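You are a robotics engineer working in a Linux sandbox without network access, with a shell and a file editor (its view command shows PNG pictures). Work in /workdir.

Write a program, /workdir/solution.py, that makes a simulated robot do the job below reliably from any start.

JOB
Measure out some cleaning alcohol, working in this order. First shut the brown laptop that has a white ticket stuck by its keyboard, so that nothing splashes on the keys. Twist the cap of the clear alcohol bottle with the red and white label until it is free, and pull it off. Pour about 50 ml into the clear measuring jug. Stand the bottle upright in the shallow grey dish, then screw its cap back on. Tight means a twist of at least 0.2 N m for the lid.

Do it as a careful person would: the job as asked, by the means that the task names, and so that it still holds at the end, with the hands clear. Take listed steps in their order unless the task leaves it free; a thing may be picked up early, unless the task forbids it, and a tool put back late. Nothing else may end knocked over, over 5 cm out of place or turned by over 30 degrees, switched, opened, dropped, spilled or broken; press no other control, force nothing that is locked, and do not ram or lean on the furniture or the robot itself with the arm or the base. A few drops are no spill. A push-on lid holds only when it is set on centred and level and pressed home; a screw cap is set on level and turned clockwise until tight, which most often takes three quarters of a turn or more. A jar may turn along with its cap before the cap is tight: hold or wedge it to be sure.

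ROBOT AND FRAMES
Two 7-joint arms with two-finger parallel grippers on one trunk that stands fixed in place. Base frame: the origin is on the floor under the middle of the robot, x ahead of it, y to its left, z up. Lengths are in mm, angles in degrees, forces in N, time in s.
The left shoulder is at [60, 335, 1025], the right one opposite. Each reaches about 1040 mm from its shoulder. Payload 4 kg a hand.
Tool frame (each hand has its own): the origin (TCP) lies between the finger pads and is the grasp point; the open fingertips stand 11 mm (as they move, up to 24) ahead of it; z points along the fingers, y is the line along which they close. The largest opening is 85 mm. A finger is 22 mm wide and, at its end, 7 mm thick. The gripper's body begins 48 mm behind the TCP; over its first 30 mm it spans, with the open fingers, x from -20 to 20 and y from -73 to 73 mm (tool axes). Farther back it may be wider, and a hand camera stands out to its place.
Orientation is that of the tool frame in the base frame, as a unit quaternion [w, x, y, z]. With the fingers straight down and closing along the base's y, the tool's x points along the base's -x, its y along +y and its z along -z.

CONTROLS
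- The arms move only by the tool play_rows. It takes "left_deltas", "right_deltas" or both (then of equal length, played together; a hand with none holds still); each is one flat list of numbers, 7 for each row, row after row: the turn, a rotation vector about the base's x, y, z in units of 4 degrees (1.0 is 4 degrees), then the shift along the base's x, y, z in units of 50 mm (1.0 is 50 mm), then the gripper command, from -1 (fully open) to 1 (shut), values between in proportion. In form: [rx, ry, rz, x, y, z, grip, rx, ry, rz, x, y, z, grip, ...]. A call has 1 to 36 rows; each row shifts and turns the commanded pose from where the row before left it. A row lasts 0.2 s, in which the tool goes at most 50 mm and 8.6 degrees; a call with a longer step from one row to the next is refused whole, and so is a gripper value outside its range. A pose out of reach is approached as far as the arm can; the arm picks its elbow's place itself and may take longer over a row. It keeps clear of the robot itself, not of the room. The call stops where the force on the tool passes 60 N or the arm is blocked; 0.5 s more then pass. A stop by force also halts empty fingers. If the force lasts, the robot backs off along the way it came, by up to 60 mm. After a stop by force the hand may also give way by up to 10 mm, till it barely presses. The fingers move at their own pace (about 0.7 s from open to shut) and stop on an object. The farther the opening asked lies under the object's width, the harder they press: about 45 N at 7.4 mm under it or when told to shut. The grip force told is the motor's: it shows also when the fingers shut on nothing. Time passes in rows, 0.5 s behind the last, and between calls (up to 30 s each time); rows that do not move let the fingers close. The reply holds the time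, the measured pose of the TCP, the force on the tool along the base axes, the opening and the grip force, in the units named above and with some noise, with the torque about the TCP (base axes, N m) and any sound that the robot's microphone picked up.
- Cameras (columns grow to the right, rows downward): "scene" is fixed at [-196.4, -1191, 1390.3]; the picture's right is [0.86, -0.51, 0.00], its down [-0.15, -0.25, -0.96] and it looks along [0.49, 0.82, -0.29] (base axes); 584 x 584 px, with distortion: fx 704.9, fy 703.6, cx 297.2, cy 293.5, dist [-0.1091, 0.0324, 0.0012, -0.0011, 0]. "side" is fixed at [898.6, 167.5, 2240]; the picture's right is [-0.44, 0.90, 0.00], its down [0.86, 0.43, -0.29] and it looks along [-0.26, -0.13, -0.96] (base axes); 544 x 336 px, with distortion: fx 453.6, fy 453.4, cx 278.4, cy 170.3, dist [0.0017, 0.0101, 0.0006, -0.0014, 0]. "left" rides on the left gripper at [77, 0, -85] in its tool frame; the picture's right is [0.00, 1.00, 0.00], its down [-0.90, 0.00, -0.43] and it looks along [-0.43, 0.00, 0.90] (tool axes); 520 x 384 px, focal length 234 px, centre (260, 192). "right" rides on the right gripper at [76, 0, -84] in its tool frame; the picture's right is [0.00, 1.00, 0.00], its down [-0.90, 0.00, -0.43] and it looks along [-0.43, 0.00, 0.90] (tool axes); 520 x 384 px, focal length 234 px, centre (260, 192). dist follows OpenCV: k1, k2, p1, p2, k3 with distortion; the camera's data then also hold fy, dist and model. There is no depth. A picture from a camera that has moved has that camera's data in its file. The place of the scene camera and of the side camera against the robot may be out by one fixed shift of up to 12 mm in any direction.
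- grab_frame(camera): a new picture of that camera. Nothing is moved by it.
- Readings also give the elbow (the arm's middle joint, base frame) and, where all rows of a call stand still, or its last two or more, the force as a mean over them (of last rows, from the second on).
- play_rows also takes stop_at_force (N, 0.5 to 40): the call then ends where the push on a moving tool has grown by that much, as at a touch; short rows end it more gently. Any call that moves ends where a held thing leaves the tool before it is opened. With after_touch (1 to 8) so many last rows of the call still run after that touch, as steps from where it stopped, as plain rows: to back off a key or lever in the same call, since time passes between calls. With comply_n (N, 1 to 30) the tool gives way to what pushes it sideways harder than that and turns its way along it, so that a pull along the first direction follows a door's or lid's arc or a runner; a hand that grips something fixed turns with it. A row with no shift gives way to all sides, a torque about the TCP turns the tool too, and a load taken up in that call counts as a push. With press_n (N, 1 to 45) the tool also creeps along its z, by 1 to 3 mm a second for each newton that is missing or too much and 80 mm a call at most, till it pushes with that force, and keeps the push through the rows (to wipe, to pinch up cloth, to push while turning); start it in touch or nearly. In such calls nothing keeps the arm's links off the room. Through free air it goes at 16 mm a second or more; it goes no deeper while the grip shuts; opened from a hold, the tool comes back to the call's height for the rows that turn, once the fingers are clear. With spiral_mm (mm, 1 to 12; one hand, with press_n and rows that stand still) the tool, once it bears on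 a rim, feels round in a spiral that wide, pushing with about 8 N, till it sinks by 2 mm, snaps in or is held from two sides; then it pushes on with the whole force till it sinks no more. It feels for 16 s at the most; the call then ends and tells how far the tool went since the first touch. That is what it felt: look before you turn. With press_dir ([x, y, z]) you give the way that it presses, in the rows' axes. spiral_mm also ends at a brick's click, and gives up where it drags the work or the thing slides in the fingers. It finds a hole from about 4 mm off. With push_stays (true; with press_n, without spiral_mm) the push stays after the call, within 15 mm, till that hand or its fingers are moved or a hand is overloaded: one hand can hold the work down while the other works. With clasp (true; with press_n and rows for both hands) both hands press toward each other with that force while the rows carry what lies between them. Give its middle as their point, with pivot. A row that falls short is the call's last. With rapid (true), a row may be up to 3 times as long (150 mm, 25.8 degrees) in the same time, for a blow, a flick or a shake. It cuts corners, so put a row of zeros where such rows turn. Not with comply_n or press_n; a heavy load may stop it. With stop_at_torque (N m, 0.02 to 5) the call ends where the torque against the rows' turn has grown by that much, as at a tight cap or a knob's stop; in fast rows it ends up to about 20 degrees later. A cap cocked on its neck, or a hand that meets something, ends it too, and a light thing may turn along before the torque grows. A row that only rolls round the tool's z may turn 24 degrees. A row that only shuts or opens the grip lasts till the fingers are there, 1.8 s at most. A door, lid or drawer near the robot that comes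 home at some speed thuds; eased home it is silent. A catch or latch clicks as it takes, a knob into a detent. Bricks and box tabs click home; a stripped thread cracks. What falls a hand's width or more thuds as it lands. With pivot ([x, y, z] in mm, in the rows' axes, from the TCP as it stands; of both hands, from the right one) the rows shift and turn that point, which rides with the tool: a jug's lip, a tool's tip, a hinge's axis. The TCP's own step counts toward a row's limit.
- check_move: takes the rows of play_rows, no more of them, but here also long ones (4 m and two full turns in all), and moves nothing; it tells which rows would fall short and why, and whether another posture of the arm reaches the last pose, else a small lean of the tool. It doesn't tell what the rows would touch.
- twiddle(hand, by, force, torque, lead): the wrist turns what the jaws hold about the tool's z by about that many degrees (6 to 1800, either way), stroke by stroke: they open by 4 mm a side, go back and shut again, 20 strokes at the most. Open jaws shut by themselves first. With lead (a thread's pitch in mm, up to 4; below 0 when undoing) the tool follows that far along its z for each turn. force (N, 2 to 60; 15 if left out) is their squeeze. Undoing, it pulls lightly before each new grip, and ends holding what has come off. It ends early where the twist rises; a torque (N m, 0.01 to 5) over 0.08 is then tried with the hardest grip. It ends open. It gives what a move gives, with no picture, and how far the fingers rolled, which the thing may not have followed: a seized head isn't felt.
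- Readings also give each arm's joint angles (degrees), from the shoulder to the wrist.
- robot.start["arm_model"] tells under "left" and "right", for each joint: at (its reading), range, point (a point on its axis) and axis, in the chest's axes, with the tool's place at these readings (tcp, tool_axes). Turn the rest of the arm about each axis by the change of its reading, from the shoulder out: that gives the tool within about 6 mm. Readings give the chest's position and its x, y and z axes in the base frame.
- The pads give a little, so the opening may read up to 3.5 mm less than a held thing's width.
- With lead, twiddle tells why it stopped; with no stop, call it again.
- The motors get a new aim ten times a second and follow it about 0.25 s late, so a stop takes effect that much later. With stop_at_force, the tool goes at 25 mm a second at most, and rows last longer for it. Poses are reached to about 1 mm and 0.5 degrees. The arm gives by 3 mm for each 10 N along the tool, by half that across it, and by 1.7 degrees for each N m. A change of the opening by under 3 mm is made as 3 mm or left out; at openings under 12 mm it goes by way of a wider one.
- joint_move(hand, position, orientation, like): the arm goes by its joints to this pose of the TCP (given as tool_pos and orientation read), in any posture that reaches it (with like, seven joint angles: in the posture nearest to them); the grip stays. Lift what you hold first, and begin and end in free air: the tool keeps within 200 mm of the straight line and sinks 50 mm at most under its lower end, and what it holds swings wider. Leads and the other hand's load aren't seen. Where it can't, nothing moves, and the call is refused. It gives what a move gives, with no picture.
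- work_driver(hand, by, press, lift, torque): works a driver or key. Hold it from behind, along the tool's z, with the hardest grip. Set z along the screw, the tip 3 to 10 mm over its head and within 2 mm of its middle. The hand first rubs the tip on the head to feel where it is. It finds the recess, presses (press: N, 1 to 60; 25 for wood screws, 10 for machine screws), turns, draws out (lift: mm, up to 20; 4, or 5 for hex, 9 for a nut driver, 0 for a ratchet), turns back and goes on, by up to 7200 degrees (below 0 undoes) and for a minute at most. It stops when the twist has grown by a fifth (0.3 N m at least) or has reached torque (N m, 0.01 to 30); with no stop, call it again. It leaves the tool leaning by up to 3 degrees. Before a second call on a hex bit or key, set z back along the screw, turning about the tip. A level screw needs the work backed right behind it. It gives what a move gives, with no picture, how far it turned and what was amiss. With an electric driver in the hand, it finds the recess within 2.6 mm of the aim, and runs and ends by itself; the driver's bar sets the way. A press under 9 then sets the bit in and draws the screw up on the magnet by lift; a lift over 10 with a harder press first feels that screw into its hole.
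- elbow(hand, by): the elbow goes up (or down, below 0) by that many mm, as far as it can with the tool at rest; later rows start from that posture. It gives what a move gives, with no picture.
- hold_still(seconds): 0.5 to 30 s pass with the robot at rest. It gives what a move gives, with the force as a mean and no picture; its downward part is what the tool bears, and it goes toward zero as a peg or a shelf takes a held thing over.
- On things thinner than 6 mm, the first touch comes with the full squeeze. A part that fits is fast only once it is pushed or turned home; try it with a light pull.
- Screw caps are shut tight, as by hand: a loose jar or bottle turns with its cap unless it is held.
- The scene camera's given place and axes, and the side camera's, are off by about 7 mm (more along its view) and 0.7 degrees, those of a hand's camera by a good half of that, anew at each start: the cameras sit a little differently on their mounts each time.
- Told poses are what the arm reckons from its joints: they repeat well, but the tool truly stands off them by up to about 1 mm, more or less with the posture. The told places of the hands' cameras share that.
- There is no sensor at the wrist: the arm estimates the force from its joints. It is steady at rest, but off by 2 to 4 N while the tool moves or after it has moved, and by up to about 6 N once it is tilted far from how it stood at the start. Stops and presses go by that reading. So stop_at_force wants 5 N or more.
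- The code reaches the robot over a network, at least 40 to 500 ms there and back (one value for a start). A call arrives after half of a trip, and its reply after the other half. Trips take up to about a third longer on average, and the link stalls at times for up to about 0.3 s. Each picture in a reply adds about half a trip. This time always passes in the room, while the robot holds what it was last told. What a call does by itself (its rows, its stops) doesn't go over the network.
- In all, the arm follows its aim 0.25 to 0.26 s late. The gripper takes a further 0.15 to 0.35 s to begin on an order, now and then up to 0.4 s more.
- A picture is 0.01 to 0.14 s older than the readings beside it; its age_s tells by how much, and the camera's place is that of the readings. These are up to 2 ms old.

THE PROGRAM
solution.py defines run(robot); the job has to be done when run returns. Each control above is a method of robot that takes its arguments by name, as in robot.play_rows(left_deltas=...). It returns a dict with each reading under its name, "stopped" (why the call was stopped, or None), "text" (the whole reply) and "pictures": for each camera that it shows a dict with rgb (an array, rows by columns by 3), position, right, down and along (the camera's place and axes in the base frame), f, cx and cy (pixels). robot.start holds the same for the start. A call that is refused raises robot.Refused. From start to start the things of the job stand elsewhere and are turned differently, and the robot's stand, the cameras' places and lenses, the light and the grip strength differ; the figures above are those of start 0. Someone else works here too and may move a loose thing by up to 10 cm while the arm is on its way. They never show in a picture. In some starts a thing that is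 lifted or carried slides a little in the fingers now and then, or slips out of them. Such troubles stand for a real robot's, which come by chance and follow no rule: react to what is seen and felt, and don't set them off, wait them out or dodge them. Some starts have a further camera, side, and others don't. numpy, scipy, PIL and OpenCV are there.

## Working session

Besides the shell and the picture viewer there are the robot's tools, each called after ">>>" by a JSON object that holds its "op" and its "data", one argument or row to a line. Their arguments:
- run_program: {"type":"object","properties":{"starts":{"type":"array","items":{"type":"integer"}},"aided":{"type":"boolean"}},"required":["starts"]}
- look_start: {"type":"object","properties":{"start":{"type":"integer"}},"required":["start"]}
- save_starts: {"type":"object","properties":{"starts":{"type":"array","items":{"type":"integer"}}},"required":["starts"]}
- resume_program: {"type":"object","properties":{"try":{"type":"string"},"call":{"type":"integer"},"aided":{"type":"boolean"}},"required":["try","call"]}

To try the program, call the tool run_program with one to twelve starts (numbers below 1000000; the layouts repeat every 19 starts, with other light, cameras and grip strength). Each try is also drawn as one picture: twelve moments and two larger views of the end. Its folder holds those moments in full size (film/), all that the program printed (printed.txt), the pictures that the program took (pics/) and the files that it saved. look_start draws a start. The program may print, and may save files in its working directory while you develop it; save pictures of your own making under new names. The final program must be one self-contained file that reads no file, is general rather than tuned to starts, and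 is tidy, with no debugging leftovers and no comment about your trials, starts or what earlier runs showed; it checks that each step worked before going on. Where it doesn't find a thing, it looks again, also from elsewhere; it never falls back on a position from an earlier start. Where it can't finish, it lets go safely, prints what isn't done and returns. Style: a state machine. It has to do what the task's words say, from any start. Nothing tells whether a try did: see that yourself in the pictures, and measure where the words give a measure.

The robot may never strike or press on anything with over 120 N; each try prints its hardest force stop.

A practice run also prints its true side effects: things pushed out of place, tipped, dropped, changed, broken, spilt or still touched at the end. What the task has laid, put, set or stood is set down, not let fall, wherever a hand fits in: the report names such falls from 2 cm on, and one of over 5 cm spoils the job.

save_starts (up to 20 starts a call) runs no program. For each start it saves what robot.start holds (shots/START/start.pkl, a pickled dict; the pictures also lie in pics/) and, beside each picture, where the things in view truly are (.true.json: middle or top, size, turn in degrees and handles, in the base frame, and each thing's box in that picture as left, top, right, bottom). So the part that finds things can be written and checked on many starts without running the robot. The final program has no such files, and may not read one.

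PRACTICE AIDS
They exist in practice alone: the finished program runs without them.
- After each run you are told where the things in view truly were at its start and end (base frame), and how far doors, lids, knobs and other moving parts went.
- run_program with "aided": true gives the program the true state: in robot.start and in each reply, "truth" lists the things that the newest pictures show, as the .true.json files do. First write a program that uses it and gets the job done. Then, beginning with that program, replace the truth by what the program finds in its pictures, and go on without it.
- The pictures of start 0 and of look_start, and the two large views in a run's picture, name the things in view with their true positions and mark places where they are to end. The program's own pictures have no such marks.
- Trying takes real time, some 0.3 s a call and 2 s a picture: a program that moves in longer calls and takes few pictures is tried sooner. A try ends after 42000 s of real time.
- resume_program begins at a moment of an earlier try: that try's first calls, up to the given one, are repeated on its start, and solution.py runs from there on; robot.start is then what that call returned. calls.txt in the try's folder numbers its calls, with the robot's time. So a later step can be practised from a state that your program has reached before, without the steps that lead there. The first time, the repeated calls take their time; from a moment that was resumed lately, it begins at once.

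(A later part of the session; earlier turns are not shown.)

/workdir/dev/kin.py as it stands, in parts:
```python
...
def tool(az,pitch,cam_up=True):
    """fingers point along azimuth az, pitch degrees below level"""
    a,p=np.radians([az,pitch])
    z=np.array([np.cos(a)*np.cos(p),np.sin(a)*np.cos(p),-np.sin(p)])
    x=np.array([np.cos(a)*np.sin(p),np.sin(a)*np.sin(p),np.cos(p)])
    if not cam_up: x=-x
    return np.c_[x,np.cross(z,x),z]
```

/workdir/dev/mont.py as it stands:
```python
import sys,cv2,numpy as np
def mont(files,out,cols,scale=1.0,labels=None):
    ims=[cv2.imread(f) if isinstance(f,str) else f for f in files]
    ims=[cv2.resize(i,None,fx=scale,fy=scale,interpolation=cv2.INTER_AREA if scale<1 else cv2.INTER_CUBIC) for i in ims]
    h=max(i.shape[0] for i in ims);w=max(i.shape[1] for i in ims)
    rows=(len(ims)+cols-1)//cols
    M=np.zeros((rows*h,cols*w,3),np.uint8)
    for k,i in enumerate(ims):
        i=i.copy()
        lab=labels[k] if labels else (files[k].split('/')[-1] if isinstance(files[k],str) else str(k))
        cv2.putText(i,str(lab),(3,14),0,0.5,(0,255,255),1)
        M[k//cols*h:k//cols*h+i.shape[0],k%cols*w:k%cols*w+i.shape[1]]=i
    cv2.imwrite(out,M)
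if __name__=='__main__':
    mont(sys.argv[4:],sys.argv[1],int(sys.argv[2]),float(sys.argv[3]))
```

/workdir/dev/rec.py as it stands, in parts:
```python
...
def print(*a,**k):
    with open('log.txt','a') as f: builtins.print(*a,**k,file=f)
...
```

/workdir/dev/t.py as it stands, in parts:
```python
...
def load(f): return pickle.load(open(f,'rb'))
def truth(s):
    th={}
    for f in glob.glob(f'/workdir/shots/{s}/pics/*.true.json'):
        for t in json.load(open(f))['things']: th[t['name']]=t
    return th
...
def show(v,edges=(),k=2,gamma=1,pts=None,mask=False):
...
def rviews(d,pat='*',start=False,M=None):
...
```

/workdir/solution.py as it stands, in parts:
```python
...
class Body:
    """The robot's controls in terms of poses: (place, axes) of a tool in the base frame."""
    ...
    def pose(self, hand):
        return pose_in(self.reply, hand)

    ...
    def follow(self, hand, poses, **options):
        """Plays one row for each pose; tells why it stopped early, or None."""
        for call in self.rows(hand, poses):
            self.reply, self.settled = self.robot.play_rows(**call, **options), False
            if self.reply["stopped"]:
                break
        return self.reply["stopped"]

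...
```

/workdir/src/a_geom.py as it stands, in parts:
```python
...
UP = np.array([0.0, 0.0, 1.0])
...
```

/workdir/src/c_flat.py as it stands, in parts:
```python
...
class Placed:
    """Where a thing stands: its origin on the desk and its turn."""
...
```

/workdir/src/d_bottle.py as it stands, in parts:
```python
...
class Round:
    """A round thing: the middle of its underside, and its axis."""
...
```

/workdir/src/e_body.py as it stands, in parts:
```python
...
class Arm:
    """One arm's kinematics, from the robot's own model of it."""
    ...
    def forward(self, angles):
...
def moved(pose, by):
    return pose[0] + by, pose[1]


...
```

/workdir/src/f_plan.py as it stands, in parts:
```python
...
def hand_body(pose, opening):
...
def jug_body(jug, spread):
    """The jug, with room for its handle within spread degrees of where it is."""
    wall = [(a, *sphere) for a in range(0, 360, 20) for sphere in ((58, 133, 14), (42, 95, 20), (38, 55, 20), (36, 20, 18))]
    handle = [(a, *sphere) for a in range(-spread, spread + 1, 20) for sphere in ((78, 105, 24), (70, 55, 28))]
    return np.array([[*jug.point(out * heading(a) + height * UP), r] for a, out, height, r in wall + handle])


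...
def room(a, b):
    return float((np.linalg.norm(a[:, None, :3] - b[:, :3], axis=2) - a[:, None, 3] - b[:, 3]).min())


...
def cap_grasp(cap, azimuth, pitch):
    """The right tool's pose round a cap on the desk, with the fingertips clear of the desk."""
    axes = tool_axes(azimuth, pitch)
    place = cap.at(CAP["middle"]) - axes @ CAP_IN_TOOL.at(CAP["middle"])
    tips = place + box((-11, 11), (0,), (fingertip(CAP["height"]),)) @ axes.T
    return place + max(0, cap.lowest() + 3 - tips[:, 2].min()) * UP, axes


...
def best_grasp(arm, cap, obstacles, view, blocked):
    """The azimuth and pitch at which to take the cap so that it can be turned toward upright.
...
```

```bash
cd /workdir; sed -n '/^> put_cap_down/,/^> set_cap/p' runs/027_start220/log.txt | grep -v "fit_held\|^fetch_cap: the right" | cut -c1-210 | head -50; ls runs/027_start220/film | tr '\n' ' '; awk '$2>310 && $2<362' runs/027_start220/calls.txt | tr '\n' ';'
```

```text
> put_cap_down t 195.8 real 759 q [-9, 63, -10, 113, 76, -68, -2] [-13, 52, -71, 82, 28, 45, 35] low elbows [1214, 1268]
   [play_rows] stopped in row 9 (right hand): force
  #19 find_cap  R[ 691.1 -300.2  759.9] lean 0.0 err [ 0.1 -0.2 -0.1] tilt 0 intool [-56.2   0.6  77. ]
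> go_to_jug t 217.5 real 868 q [-9, 63, -10, 113, 76, -68, -2] [-46, 44, -62, 89, 21, 35, 28] low elbows [1214, 1238]
   TEST NUDGE 1 [-63.8 -47.6   0. ]
  #20 find_shape jug P[ 515.3 -233. ] 80 err [ 1.  -0.6]
> go_to_jug t 229.0 real 917 q [-9, 63, -10, 113, 76, -68, -2] [-64, -6, 2, 124, -38, 79, 121] low elbows [1213, 1356]
  #21 find_shape jug P[ 514.5 -232.7] 80 err [ 0.2 -0.4]
> pour t 246.1 real 986 q [28, 43, -12, 109, 16, -48, 0] [-57, -15, -10, 130, -47, 66, 102] low elbows [1213, 1431]
  #25 still_there jug True 
> measure t 256.5 real 1026 q [29, 43, -12, 109, 16, -48, 0] [-57, -14, -10, 130, -47, 66, 102] low elbows [1322, 1431]
  #26 liquid_level  66.7 
POUR full 84.3 from 67.5 tilt 90 to 66.66910251212582 held [-78.8  -0.3  18. ] [0.979, 0.001, -0.204]
> go_to_dish t 258.9 real 1037 q [29, 43, -12, 109, 16, -48, 0] [-57, -15, -10, 130, -47, 66, 102] low elbows [1332, 1431]
   TEST NUDGE 2 [-53.2 -58.1   0. ]
  #28 find_shape dish P[749.7 -21.1] 90 err [-0.3 -1.1]
> go_to_dish t 277.0 real 1105 q [-10, 58, -15, 97, 83, -60, -25] [-9, 10, -6, 107, -43, 41, 74] low elbows [1251, 1425]
  #30 find_shape dish P[749.  -21.8] 90 err [-1.  -1.8]
> stand_bottle t 290.5 real 1163 q [-13, 61, -13, 85, 93, -63, -36] [-2, 18, -7, 96, -37, 41, 65] low elbows [1229, 1424]
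  #32 still_there dish True 
   [play_rows] stopped in row 12 (left hand): force
  #34 fit_standing  R[748.6 -21.7 763.9] lean 0.0 err [ 0.6  0.3 -0.1]
> fetch_cap t 312.5 real 1254 q [-13, 69, -12, 82, 92, -64, -30] [-2, 18, -7, 96, -37, 41, 65] low elbows [1151, 1424]
   TEST NUDGE 3 [-72.2  -2.6   0. ]
   [play_rows] stopped in row 2 (right hand): the force on the tool passed its limit at 70 N (the readings are from after the stop); the commanded pose is now the measured one
> recover t 324.6 real 1293 q [-13, 69, -12, 82, 92, -64, -30] [-9, 47, -5, 69, -15, 70, 104] low elbows [1177, 1312]
> fetch_cap t 342.3 real 1344 q [-12, 43, -11, 81, 99, -66, -60] [-44, -20, 6, 125, -48, 60, 84] low elbows [1177, 1319]
   [play_rows] stopped in row 2 (right hand): the force on the tool passed its limit at 73 N (the readings are from after the stop); the commanded pose is now the measured one
> recover t 360.4 real 1394 q [21, -32, -10, 131, 34, 38, -52] [-10, 47, -5, 69, -15, 69, 104] low elbows [1379, 1312]
> fetch_cap t 374.5 real 1433 q [21, -32, -10, 131, 34, 38, -52] [-45, -20, 6, 126, -49, 60, 85] low elbows [1379, 1317]
   [play_rows] stopped in row 2 (right hand): the force on the tool passed its limit at 81 N (the readings are from after the stop); the commanded pose is now the measured one
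> recover t 385.0 real 1464 q [21, -32, -10, 130, 34, 38, -52] [-10, 47, -4, 68, -15, 68, 105] low elbows [1379, 1310]
> fetch_cap t 399.4 real 1502 q [21, -32, -10, 131, 34, 38, -52] [-44, -20, 5, 125, -48, 60, 84] low elbows [1379, 1314]
   [play_rows] stopped in row 2 (right hand): the force on the tool passed its limit at 74 N (the readings are from after the stop); the commanded pose is now the measured one
> recover t 409.8 real 1531 q [21, -32, -10, 131, 34, 38, -52] [-10, 48, -5, 68, -15, 70, 104] low elbows [1379, 1309]
> fetch_cap t 423.6 real 1568 q [21, -32, -10, 131, 34, 38, -52] [-44, -20, 5, 125, -48, 61, 84] low elbows [1379, 1318]
   [play_rows] stopped in row 2 (right hand): the force on the tool passed its limit at 67 N (the readings are from after the stop); the commanded pose is now the measured one
> recover t 434.2 real 1597 q [21, -32, -10, 131, 34, 38, -52] [-10, 48, -4, 68, -15, 69, 105] low elbows [1379, 1308]
> fetch_cap t 448.6 real 1630 q [21, -32, -10, 131, 34, 38, -52] [-44, -20, 5, 125, -48, 60, 84] low elbows [1380, 1313]
> recover t 458.8 real 1654 q [21, -32, -10, 131, 34, 38, -52] [-12, 47, -7, 79, -18, 58, 111] low elbows [1380, 1312]
> fetch_cap t 472.4 real 1685 q [21, -32, -10, 131, 34, 38, -52] [-42, -20, 7, 125, -47, 60, 84] low elbows [1380, 1312]
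  #35 find_cap  R[ 699.6 -302.   774.6] lean 90.0 err [ 0.8 -0.4  6.6] tilt 0 intool [-33.2  80.7  78.2]
> fetch_cap t 482.9 real 1707 q [21, -32, -10, 131, 34, 38, -52] [-12, 46, -7, 76, -17, 62, 108] low elbows [1380, 1316]
  #36 find_cap  R[ 690.2 -299.6  759.4] lean 0.0 err [-0.8  0.4 -0.6] tilt 0 intool [-36.9  -0.6  96.3]
> fetch_cap t 501.3 real 1751 q [21, -32, -10, 131, 34, 38, -52] [8, 41, 4, 85, 6, 35, -22] low elbows [1379, 1340]
  #37 find_cap  R[ 690.8 -300.5  759.9] lean 0.0 err [-0.2 -0.5 -0.1] tilt 0 intool [-58.6   0.5  78.8]
> put_cap_down t 524.3 real 1810 q [21, -32, -10, 131, 34, 38, -52] [-34, 32, -37, 91, -11, 30, 48] low elbows [1380, 1263]
   [play_rows] stopped in row 8 (right hand): force
  #38 find_cap  R[ 690.3 -300.5  759.9] lean 0.0 err [-0.7 -0.5 -0.1] tilt 0 intool [-58.2  -0.4  79.1]
> go_to_bottle t 541.7 real 1861 q [21, -32, -10, 131, 34, 38, -52] [-37, 35, -41, 89, -9, 33, 52] low elbows [1380, 1251]
00_0s.png 01_49s.png 02_89s.png 03_115s.png 04_147s.png 05_186s.png 06_246s.png 07_304s.png 08_379s.png 09_471s.png 10_619s.png 11_732s.png 141 311.0 s play_rows;142 312.5 s hold_still;143 312.9 s grab_frame;144 315.4 s play_rows;145 319.1 s joint_move;146 319.6 s check_move;147 323.2 s play_rows;148 324.6 s play_rows;149 326.6 s hold_still;150 328.2 s play_rows;151 330.6 s play_rows;152 332.7 s play_rows;153 337.6 s joint_move;154 338.7 s play_rows;155 342.3 s play_rows;156 348.6 s joint_move;157 349.8 s play_rows;158 354.7 s joint_move;159 355.2 s check_move;160 358.8 s play_rows;161 360.4 s play_rows;
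```

View /workdir/runs/027_start220/film.png

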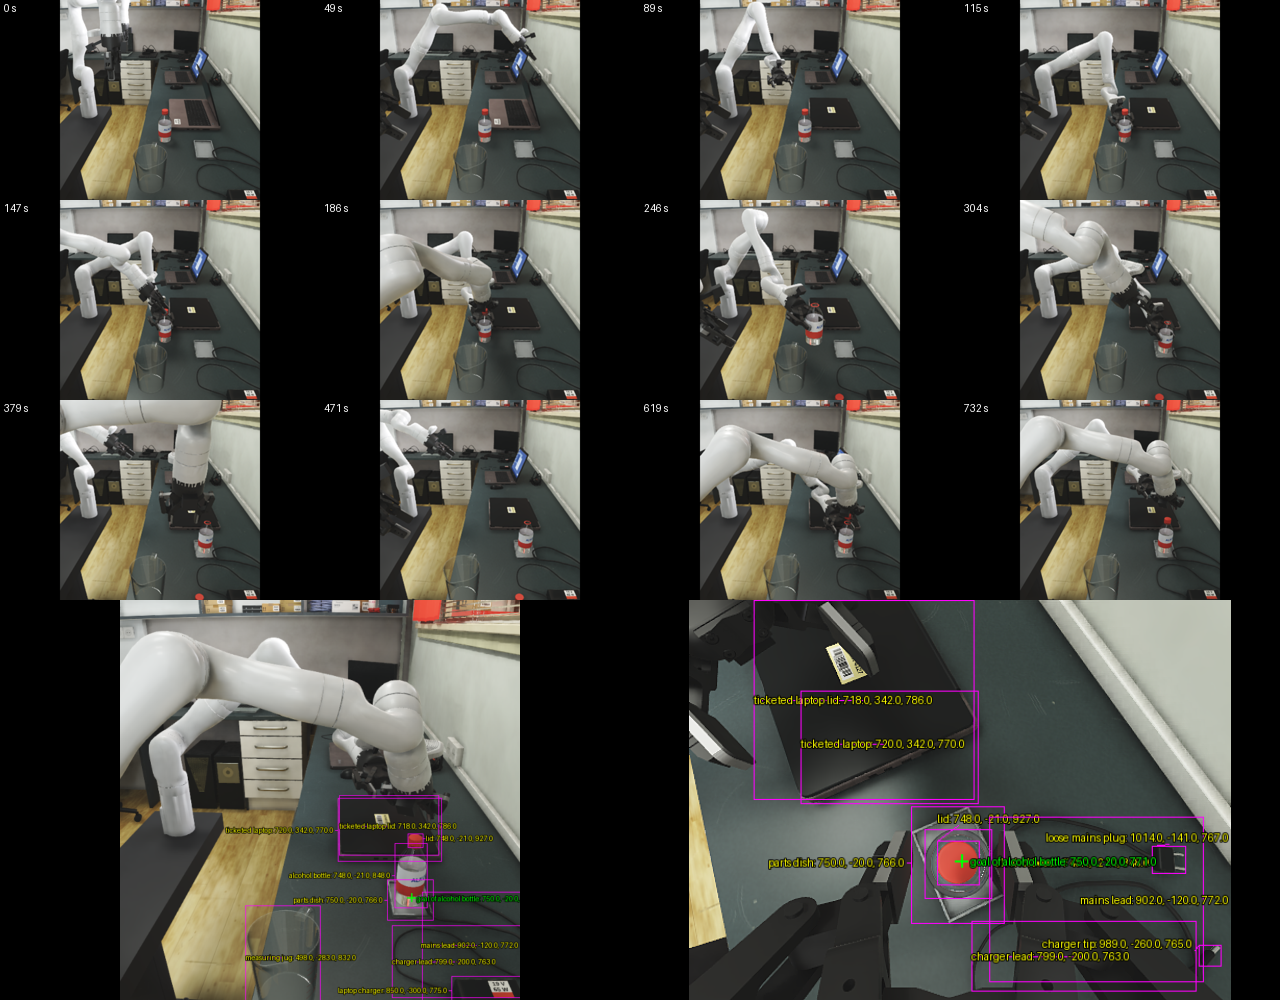

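```bash
cd /workdir; cat > /tmp/a.py <<'E'
exec(open('/workdir/dev/t.py').read())
d='/workdir/runs/027_start220'
st=load(d+'/start.pkl'); chest=np.array(st['chest position']); R=Arm(st['arm_model']['right'],chest,180)
jug=Placed(514.5,-232.7,760,80)
for q in ([-9, 47, -5, 69, -15, 70, 104],[-12, 47, -7, 79, -18, 58, 111],[-12, 46, -7, 76, -17, 62, 108]):
    p,a,pts,ax=R.forward(np.array(q,float)); print(p,'z',a[:,2],'x',a[:,0],'room60',room(hand_body((p,a),60),jug_body(jug,20)),room(hand_body((p,a),44),jug_body(jug,20)))
V=rviews(d,'3[4-5]*'); 
for v in V: print(v.name,v.tool[0],v.truth['measuring jug'])
v=rviews(d,'19*')[0]
cap=Round([691.1-72.2,-302.8,760]); obs=np.vstack([jug_body(jug,20)])
az,pitch=best_grasp(R,cap,obs,v,[]); print(az,pitch); P=cap_grasp(cap,az,pitch); print(P[0],P[1][:,2],P[1][:,0])
for up in range(0,200,20): print(up,'%.0f %.0f'%(room(hand_body(moved(P,up*UP),44),obs),room(hand_body(moved(P,up*UP),60),obs)),end=' | ')
v=V[-1]; cv2.imwrite('/workdir/view/a.png',show(v,k=2))
E
python3 /tmp/a.py
```

```text
[ 627.59 -299.11  882.41] z [-0.06  0.31 -0.95] x [-0.04  0.95  0.31] room60 18.107684561787636 23.37018359340353
[ 615.97 -300.13  840.2 ] z [ 0.    0.35 -0.94] x [-0.07  0.93  0.35] room60 6.196950529818032 8.575102107604415
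[ 621.32 -303.48  863.12] z [-0.    0.34 -0.94] x [-0.04  0.94  0.34] room60 13.302270950755315 15.90115444297944
034_stand_bottle_left [704.2 101.3 844.2] {'name': 'measuring jug', 'centre': [516.0, -218.0, 832.0], 'size': [173.0, 120.0, 145.0], 'yaw': 83.0, 'tilt': 0, 'foot_top_z': [760.0, 905.0], 'handles': [[526.0, -139.0, 840.0]]}
035_fetch_cap_right [ 618.3 -302.   858.9] {'name': 'measuring jug', 'centre': [498.0, -283.0, 832.0], 'size': [173.0, 120.0, 145.0], 'yaw': 68.0, 'tilt': 0, 'foot_top_z': [760.0, 905.0], 'handles': [[528.0, -208.0, 840.0]]}
92.78571915113284 50.0
[ 619.2  -308.88  787.97] [-0.03  0.64 -0.77] [-0.04  0.77  0.64]
0 34 34 | 20 38 33 | 40 35 31 | 60 30 28 | 80 30 25 | 100 24 19 | 120 23 17 | 140 29 24 | 160 41 37 | 180 56 53 | 
```

```bash
cd /workdir; cat > /tmp/a.py <<'E'
exec(open('/workdir/dev/t.py').read())
d='/workdir/runs/027_start220'
mont([d+'/film/'+f for f in ('07_304s.png','08_379s.png','09_471s.png')]+[show(v,k=1.15) for v in rviews(d,'3[5-7]*')],'/workdir/view/a.png',3,1)
E
python3 /tmp/a.py; ls runs/027_start220/pics | head -50 | tr '\n' ' '; awk '$2>360 && $2<485' runs/027_start220/calls.txt | tr '\n' ';'
```

```text
000_left.json 000_left.png 000_right.json 000_right.png 000_scene.json 000_scene.png 000_side.json 000_side.png 004_left.json 004_left.png 008_right.json 008_right.png 012_right.json 012_right.png 016_right.json 016_right.png 025_left.json 025_left.png 033_left.json 033_left.png 038_left.json 038_left.png 042_left.json 042_left.png 046_left.json 046_left.png 049_left.json 049_left.png 055_left.json 055_left.png 056_left.json 056_left.png 064_right.json 064_right.png 070_left.json 070_left.png 079_left.json 079_left.png 087_left.json 087_left.png 096_left.json 096_left.png 101_right.json 101_right.png 110_right.json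 110_right.png 118_right.json 118_right.png 123_right.json 123_right.png 161 360.4 s play_rows;162 362.3 s hold_still;163 364.0 s play_rows;164 366.3 s play_rows;165 368.5 s play_rows;166 373.4 s joint_move;167 374.5 s play_rows;168 379.4 s joint_move;169 379.8 s check_move;170 383.4 s play_rows;171 385.0 s play_rows;172 386.9 s hold_still;173 388.6 s play_rows;174 391.1 s play_rows;175 393.3 s play_rows;176 398.3 s joint_move;177 399.4 s play_rows;178 404.3 s joint_move;179 404.8 s check_move;180 408.3 s play_rows;181 409.8 s play_rows;182 411.8 s hold_still;183 413.1 s play_rows;184 415.5 s play_rows;185 417.6 s play_rows;186 422.5 s joint_move;187 423.6 s play_rows;188 428.5 s joint_move;189 428.9 s check_move;190 432.5 s play_rows;191 434.2 s play_rows;192 436.2 s hold_still;193 437.8 s play_rows;194 440.4 s play_rows;195 442.5 s play_rows;196 447.4 s joint_move;197 448.6 s play_rows;198 453.4 s joint_move;199 453.9 s check_move;200 457.4 s play_rows;201 458.8 s play_rows;202 460.8 s hold_still;203 461.9 s play_rows;204 464.6 s play_rows;205 466.8 s play_rows;206 471.3 s joint_move;207 472.4 s play_rows;208 477.3 s joint_move;209 477.8 s check_move;210 481.4 s play_rows;211 482.9 s hold_still;212 483.3 s grab_frame;
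```

View /workdir/view/a.png

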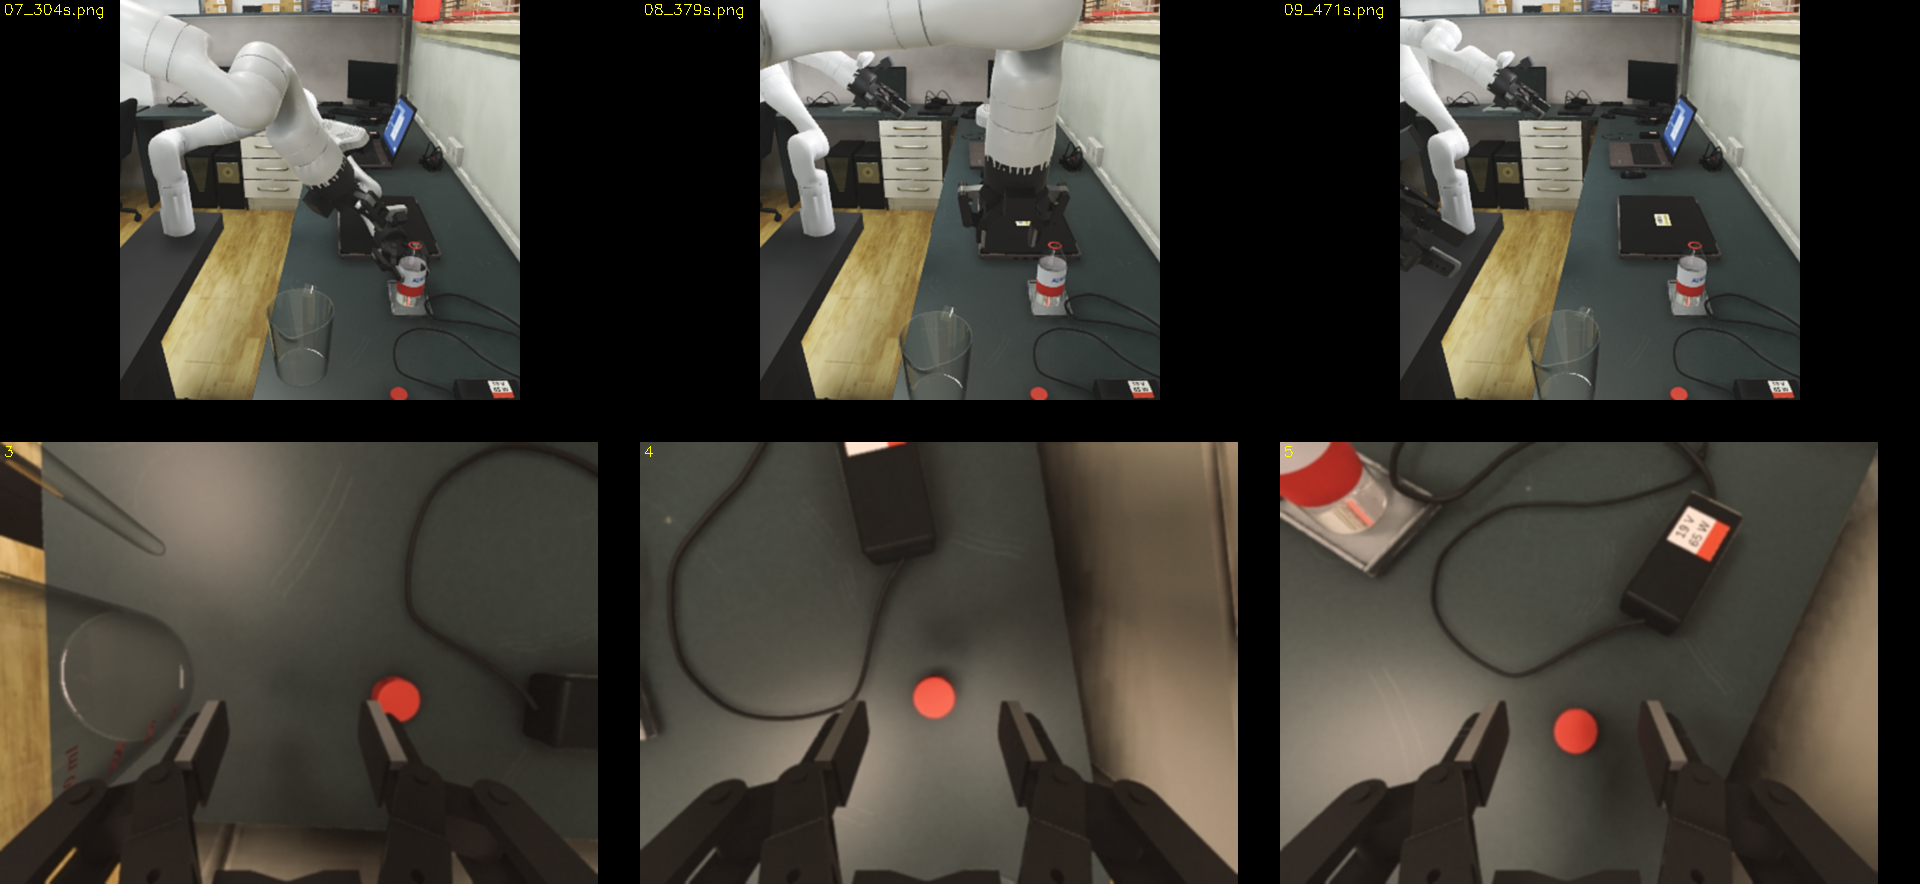

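```bash
cd /workdir; cat > dev/probe.py <<'E'
def run(robot):
    def tell(tag):
        o=robot.grab_frame(camera='scene')
        j=[t for t in o.get('truth',[]) if 'jug' in t['name']]
        b=body.reply
        print(tag,b['clock'],b['right_tool_pos'],b['right_force'],b['right_grip_width'],j and (j[0]['centre'],j[0]['yaw']))
    body=Body.__new__(Body); body.robot=robot; body.reply=robot.hold_still(seconds=0.5); body.asked={'left':85.,'right':60.}; body.settled=True
    tell('start')
    for k in range(10):
        p,a=body.pose('right')
        if p[2]<865: break
        s=body.follow('right',[(p-25*UP,a)]); tell(str(s)[:30])
        if s: break
E
cat src/*.py dev/probe.py > solution.py
```

```text
(no output)
```

>>> {"op": "resume_program", "data": {
  "try": "runs/027_start220",
  "call": 146,
  "aided": true
}}

```text
start 220: the program ran to its end; ended at 340 s after 22 calls; force stops 0; side effects: water jug is still touched; picture: runs/028_start220/film.png
truly, at the start (base frame, mm): ticketed laptop lid middle [809.0, 344.0, 914.0], turned to 70.0 degrees (shut 0.0, open 112.0); alcohol bottle middle [558.0, 60.0, 844.0], turned 36.0 degrees; measuring jug middle [516.0, -218.0, 832.0], turned 83.0 degrees; parts dish middle [750.0, -20.0, 766.0], turned 90.0 degrees; lid middle [558.0, 60.0, 923.0], turned 36.0 degrees
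truly, at the end (base frame, mm): ticketed laptop lid middle [718.0, 342.0, 786.0], turned to -0.0 degrees (shut 0.0, open 112.0); alcohol bottle middle [748.0, -22.0, 848.0], turned 35.0 degrees; measuring jug middle [520.0, -297.0, 834.0], turned 81.0 degrees; parts dish middle [750.0, -20.0, 766.0], turned 90.0 degrees; lid middle [691.0, -300.0, 768.0], turned -11.0 degrees; charger lead middle [799.0, -200.0, 763.0]; laptop charger middle [850.0, -300.0, 775.0], turned 0.0 degrees; ticketed laptop middle [720.0, 342.0, 770.0], turned -89.0 degrees; mains lead middle [902.0, -120.0, 772.0]; loose mains plug middle [1014.0, -141.0, 767.0], turned -33.0 degrees
truly, parts that move: ticketed laptop lid turns from 0 (shut) to 112 (open) degrees: 70 at the start, -0 to 70 on the way, -0 at the end; ticketed laptop test button slides from 0 (shut) to 2 (open) mm: -0 at the start, -0 to -0 on the way, -0 at the end; right desk top drawer slides from 0 (shut) to 430 (open) mm: 0 at the start, 0 to 0 on the way, 0 at the end; right desk second drawer slides from 0 (shut) to 430 (open) mm: 0 at the start, 0 to 0 on the way, 0 at the end
start 321.1 [618.6, -302.9, 1099.6] [-0.3, -0.4, -0.9] 59.9 ([516.0, -218.0, 832.0], 83.0)
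None 323.1 [618.8, -302.4, 1074.6] [-2.0, -2.9, 0.2] 59.9 ([516.0, -218.0, 832.0], 83.0)
None 324.9 [619.3, -302.9, 1049.6] [-1.5, -0.6, -2.4] 59.9 ([516.0, -218.0, 832.0], 83.0)
None 326.7 [619.1, -302.4, 1024.7] [-2.9, -1.3, 0.1] 59.9 ([516.0, -218.0, 832.0], 83.0)
None 328.6 [619.1, -302.3, 1000.4] [-3.2, -0.4, -0.8] 59.9 ([516.0, -218.0, 832.0], 83.0)
None 330.4 [618.8, -302.6, 974.6] [-2.7, -2.3, -1.5] 59.9 ([516.0, -218.0, 832.0], 83.0)
None 332.2 [618.4, -302.2, 949.6] [-0.3, -2.0, -0.5] 59.9 ([518.0, -297.0, 833.0], 81.0)
None 334.1 [618.3, -302.2, 924.8] [-1.5, -1.8, -1.9] 59.9 ([519.0, -298.0, 832.0], 81.0)
None 335.9 [619.2, -302.4, 900.6] [-2.8, -2.1, 0.0] 59.9 ([518.0, -298.0, 832.0], 81.0)
None 337.8 [622.2, -303.1, 887.4] [-1.0, -2.4, 20.7] 60.8 ([518.0, -297.0, 832.0], 81.0)
None 339.6 [626.1, -303.4, 884.9] [2.0, -0.6, 51.6] 62.8 ([520.0, -297.0, 833.0], 81.0)
```

```bash
cd /workdir && wc -l src/*.py && cat src/e_body.py
```

```text
   75 src/a_geom.py
  178 src/b_view.py
  148 src/c_flat.py
  311 src/d_bottle.py
  231 src/e_body.py
  259 src/f_plan.py
  688 src/g_job.py
 1890 total

# ---------------------------------------------------------------- the robot

LONGEST_LEVER = 800.0
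MOST_ROLL = {"left": 85.0, "right": 180.0}  # the left wrist has to keep room to roll on for pouring


class Trouble(Exception):
    """A step did not work."""


class Arm:
    """One arm's kinematics, from the robot's own model of it."""

    def __init__(self, model, chest, most_roll):
        self.at, self.most_roll = np.array(model["at"]), most_roll
        self.low, self.high = np.array(model["range"], float).T
        self.points, self.axes = np.array(model["point"]) + chest, unit(model["axis"])
        self.tcp, self.tool = np.array(model["tcp"]) + chest, np.array(model["tool_axes"]).T
        self.shoulder = np.append(self.points[0, :2], self.points[1, 2])
        self.upper = np.linalg.norm(self.points[3] - self.shoulder)
        self.fore = np.linalg.norm(self.points[5] - self.points[3])
        self.hand = np.linalg.norm(self.tcp - self.points[5])

    def forward(self, angles):
        r, t, points, axes = np.eye(3), np.zeros(3), [], []
        for point, axis, change in zip(self.points, self.axes, angles - self.at):
            points.append(r @ point + t)
            axes.append(r @ axis)
            q = turn(axes[-1], change)
            r, t = q @ r, q @ (t - points[-1]) + points[-1]
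        return r @ self.tcp + t, r @ self.tool, np.array(points), np.array(axes)

    def solve(self, pose, angles):
        """Joint angles for the pose, with the rolling joints drawn to their middles, or None."""
        angles = np.array(angles, float)
        for step in range(50):
            tcp, tool, points, axes = self.forward(angles)
            miss = np.append(pose[0] - tcp, 200 * np.radians(rotvec(pose[1] @ tool.T)))
            if step > 20 and np.linalg.norm(miss) < 1:
                return angles
            jacobian = np.hstack([np.cross(axes, tcp - points), 200 * axes]).T
            inverse = jacobian.T @ np.linalg.inv(jacobian @ jacobian.T + 100 * np.eye(6))
            pull = -angles * [0, 0, 0.3, 0, 0.03, 0, 0.03] * (step < 20)
            change = np.degrees(inverse @ miss) + pull - inverse @ jacobian @ pull
            angles = np.clip(angles + change * min(1, 20 / np.abs(change).max()), self.low + 3, self.high - 3)
        return None

    def postures(self, pose):
        """Elbow-up postures for the pose, first those that leave the wrist most room to turn both ways."""
        base = np.sign(self.axes[0, 2]) * azimuth_of(self.elbow_and_wrist(pose)[1] - self.shoulder)
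        found = [self.solve(pose, [base, 25, 0, 95, roll, bend, 0]) for bend in (-45, 45) for roll in (-60, 60)]
        found = sorted((q for q in found if q is not None and abs(q[2]) < 45 and q[6] < self.most_roll),
                       key=lambda q: np.sum(q[[2, 4, 6]] ** 2 * [3, 1, 1]))
        return [q for k, q in enumerate(found) if all(np.abs(q - better).max() > 30 for better in found[:k])]

    def gets_down(self, pose, top):
        """Whether the arm comes down to the pose from a height, with no rolling joint near its end."""
        ends = [(q, self.solve(pose, q)) for q in self.postures(self.column(pose, top)[-1])]
        return any(low is not None and np.abs([high[::2], low[::2]]).max() < 150 for high, low in ends)

    def elbow_and_wrist(self, pose):
        wrist = pose[0] - self.hand * pose[1][:, 2]
        along, span = unit(wrist - self.shoulder), np.linalg.norm(wrist - self.shoulder)
        out = min((span ** 2 + self.upper ** 2 - self.fore ** 2) / (2 * span), self.upper)
        return self.shoulder + out * along + np.sqrt(self.upper ** 2 - out ** 2) * unit(UP - along[2] * along), wrist

    def spare_reach(self, pose):
        """About how many mm farther out than this pose the arm reaches and can still lift itself."""
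        wrist = pose[0] - self.hand * pose[1][:, 2]
        lever = 0.6 * apart(wrist, self.shoulder) + 0.4 * apart(pose[0], self.shoulder)
        return min(self.upper + self.fore - 8 - np.linalg.norm(wrist - self.shoulder), LONGEST_LEVER - lever)

    def slack(self, pose):
        """About how many mm the pose lies within all the arm's limits; below 0 outside them."""
        elbow, wrist = self.elbow_and_wrist(pose)
        bend = np.degrees(np.arccos(np.clip(unit(wrist - elbow) @ pose[1][:, 2], -1, 1)))
        return min(self.spare_reach(pose), np.linalg.norm(wrist - self.shoulder) - 265, 4 * (self.high[5] - 8 - bend))

    def column(self, pose, top):
        """Poses from this one up to a height: straight up, but inward where the arm would not reach."""
        poses, inward = [pose], heading(azimuth_of(self.shoulder - pose[0]))
        for place, _ in between(pose, moved(pose, (top - pose[0][2]) * UP), 25, 1) if top > pose[0][2] + 5 else []:
            lifted = moved(poses[-1], (place[2] - poses[-1][0][2]) * UP)
            lack = min(0.15 * (place[2] - pose[0][2]), 30) - self.spare_reach(lifted)
            poses.append(moved(lifted, np.clip(lack, 0, 20) * inward))
        return poses


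def moved(pose, by):
    return pose[0] + by, pose[1]


def between(a, b, step, degrees):
    """Poses on the straight way from a to b, eased in and out."""
    spin = rotvec(b[1] @ a[1].T)
    rows = max(np.linalg.norm(b[0] - a[0]) / step, np.linalg.norm(spin) / degrees)
    n = int(np.ceil(rows)) + (2 if rows > 2 else 0) or 1
    speed = np.minimum(1, np.minimum(np.arange(1, n + 1), np.arange(n, 0, -1)) / 3) if rows > 2 else np.ones(n)
    return [(a[0] + s * (b[0] - a[0]), from_rotvec(s * spin) @ a[1]) for s in np.cumsum(speed) / speed.sum()]


def route(*stations, step=35.0, degrees=6.0):
    """Poses on straight lines from the first station through the others."""
    return [pose for a, b in zip(stations, stations[1:]) for pose in between(a, b, step, degrees)]


class Body:
    """The robot's controls in terms of poses: (place, axes) of a tool in the base frame."""

    def __init__(self, robot):
        self.robot, self.reply = robot, robot.start
        chest = np.array(self.reply["chest position"])
        self.arms = {h: Arm(self.reply["arm_model"][h], chest, MOST_ROLL[h]) for h in HANDS}
        self.asked = {h: 85.0 for h in HANDS}
        self.mounts = {h: told_mount(self.reply["pictures"][h], self.pose(h)) for h in HANDS}
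        self.settled = True

    def pose(self, hand):
        return pose_in(self.reply, hand)

    def opening(self, hand):
        return self.reply[hand + "_grip_width"]

    def wound(self, hand):
        """Whether one of the arm's rolling joints has too little room left."""
        arm, rolls = self.arms[hand], self.reply[hand + "_joint angles"][::2]
        return np.abs(rolls).max() > arm.high[::2].min() - 35 or rolls[-1] > arm.most_roll

    def holds(self, hand):
        """Whether something keeps the fingers wider than they were told to be."""
        return self.opening(hand) > self.asked[hand] + 3

    def rest(self, seconds=0.5):
        self.reply, self.settled = self.robot.hold_still(seconds=seconds), True

    def shot(self, hand):
        """A new picture with the tool's pose and opening."""
        if not self.settled:
            self.rest()
        return self.robot.grab_frame(camera=hand)["pictures"][hand], self.pose(hand), self.opening(hand)

    def look(self, hand):
        return View(*self.shot(hand), self.mounts[hand])

    def correct_mount(self, hand):
        """Finds where the camera truly sits, from the open fingers in the first picture."""
        start = self.robot.start
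        view = View(start["pictures"][hand], pose_in(start, hand), self.opening(hand), self.mounts[hand])
        shift = mount_error([view])
        if shift is not None:
            self.mounts[hand] = self.mounts[hand][0] + shift, self.mounts[hand][1]

    def rows(self, hand, poses):
        rows, before = [], self.pose(hand)
        for pose in poses:
            rows.append([*(rotvec(pose[1] @ before[1].T) / 4), *((pose[0] - before[0]) / 50),
                         1 - 2 * self.asked[hand] / 85])
            before = pose
        return [{hand + "_deltas": [float(v) for row in rows[i:i + 36] for v in row]}
                for i in range(0, len(rows), 36)]

    def follow(self, hand, poses, **options):
        """Plays one row for each pose; tells why it stopped early, or None."""
        for call in self.rows(hand, poses):
            self.reply, self.settled = self.robot.play_rows(**call, **options), False
            if self.reply["stopped"]:
                break
        return self.reply["stopped"]

    def can_follow(self, hand, poses):
        poses = poses[::-1][::int(np.ceil(len(poses) / 36))][::-1]
        return "would fall short" not in self.robot.check_move(**self.rows(hand, poses)[0])["text"]

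    def arrived(self, hand, pose):
        here = self.pose(hand)
        return np.linalg.norm(here[0] - pose[0]) < 5 and np.linalg.norm(rotvec(here[1] @ pose[1].T)) < 3

    def move(self, hand, *stations, step=35.0, degrees=6.0):
        """Goes through the poses on straight lines."""
        poses = route(self.pose(hand), *stations, step=step, degrees=degrees)
        stopped = self.follow(hand, poses)
        if not stopped and not self.arrived(hand, poses[-1]):
            stopped = self.follow(hand, between(self.pose(hand), poses[-1], step / 2, degrees / 2))
        if stopped or not self.arrived(hand, poses[-1]):
            raise Trouble(f"the {hand} hand did not get to its place: {stopped or 'out of reach'}")

    def shift(self, hand, by, step=35.0):
        place, axes = self.pose(hand)
        self.move(hand, (place + by, axes), step=step)

    def touch(self, hand, by, force, step=2.5):
        """Shifts slowly till something resists with that force; tells whether something did."""
        place, axes = self.pose(hand)
        shares = np.linspace(0, 1, int(np.linalg.norm(by) / step) + 2)[1:]
        return bool(self.follow(hand, [(place + s * by, axes) for s in shares], stop_at_force=force))

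    def by_joints(self, hand, pose, like, may_halve=True):
        """Goes to a pose in a posture; by way of the posture half way there if it is refused in one go."""
        x, y, z, w = Rotation.from_matrix(pose[1]).as_quat().tolist()
        try:
            self.reply = self.robot.joint_move(hand=hand, position=pose[0].tolist(),
                                               orientation=[w, x, y, z], like=like.tolist())
        except self.robot.Refused:
            middle = (like + self.reply[hand + "_joint angles"]) / 2
            halfway = self.arms[hand].forward(middle)[:2]
            if not may_halve or halfway[0][2] < min(pose[0][2], self.pose(hand)[0][2]) - 50:
                raise
            self.by_joints(hand, halfway, middle, False)
            self.by_joints(hand, pose, like, False)
        self.settled = False
        if self.reply["stopped"]:
            raise Trouble(f"the {hand} arm was stopped: {self.reply['stopped']}")

    def swing(self, hand, pose, *onward):
        """Goes to a pose in free air by the joints, into a posture from which the arm can go on to the other poses."""
        postures = self.arms[hand].postures(pose)
        if len(postures) > 1:
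            postures.append(postures[0])  # if none will do, it ends in the best
        for like in postures:
            with contextlib.suppress(self.robot.Refused):
                self.by_joints(hand, pose, like)
                if not onward or self.can_follow(hand, route(pose, *onward)):
                    break
        if not self.arrived(hand, pose):
            self.move(hand, pose)

    def grip(self, hand, opening):
        self.asked[hand] = opening
        self.follow(hand, [self.pose(hand)])
```

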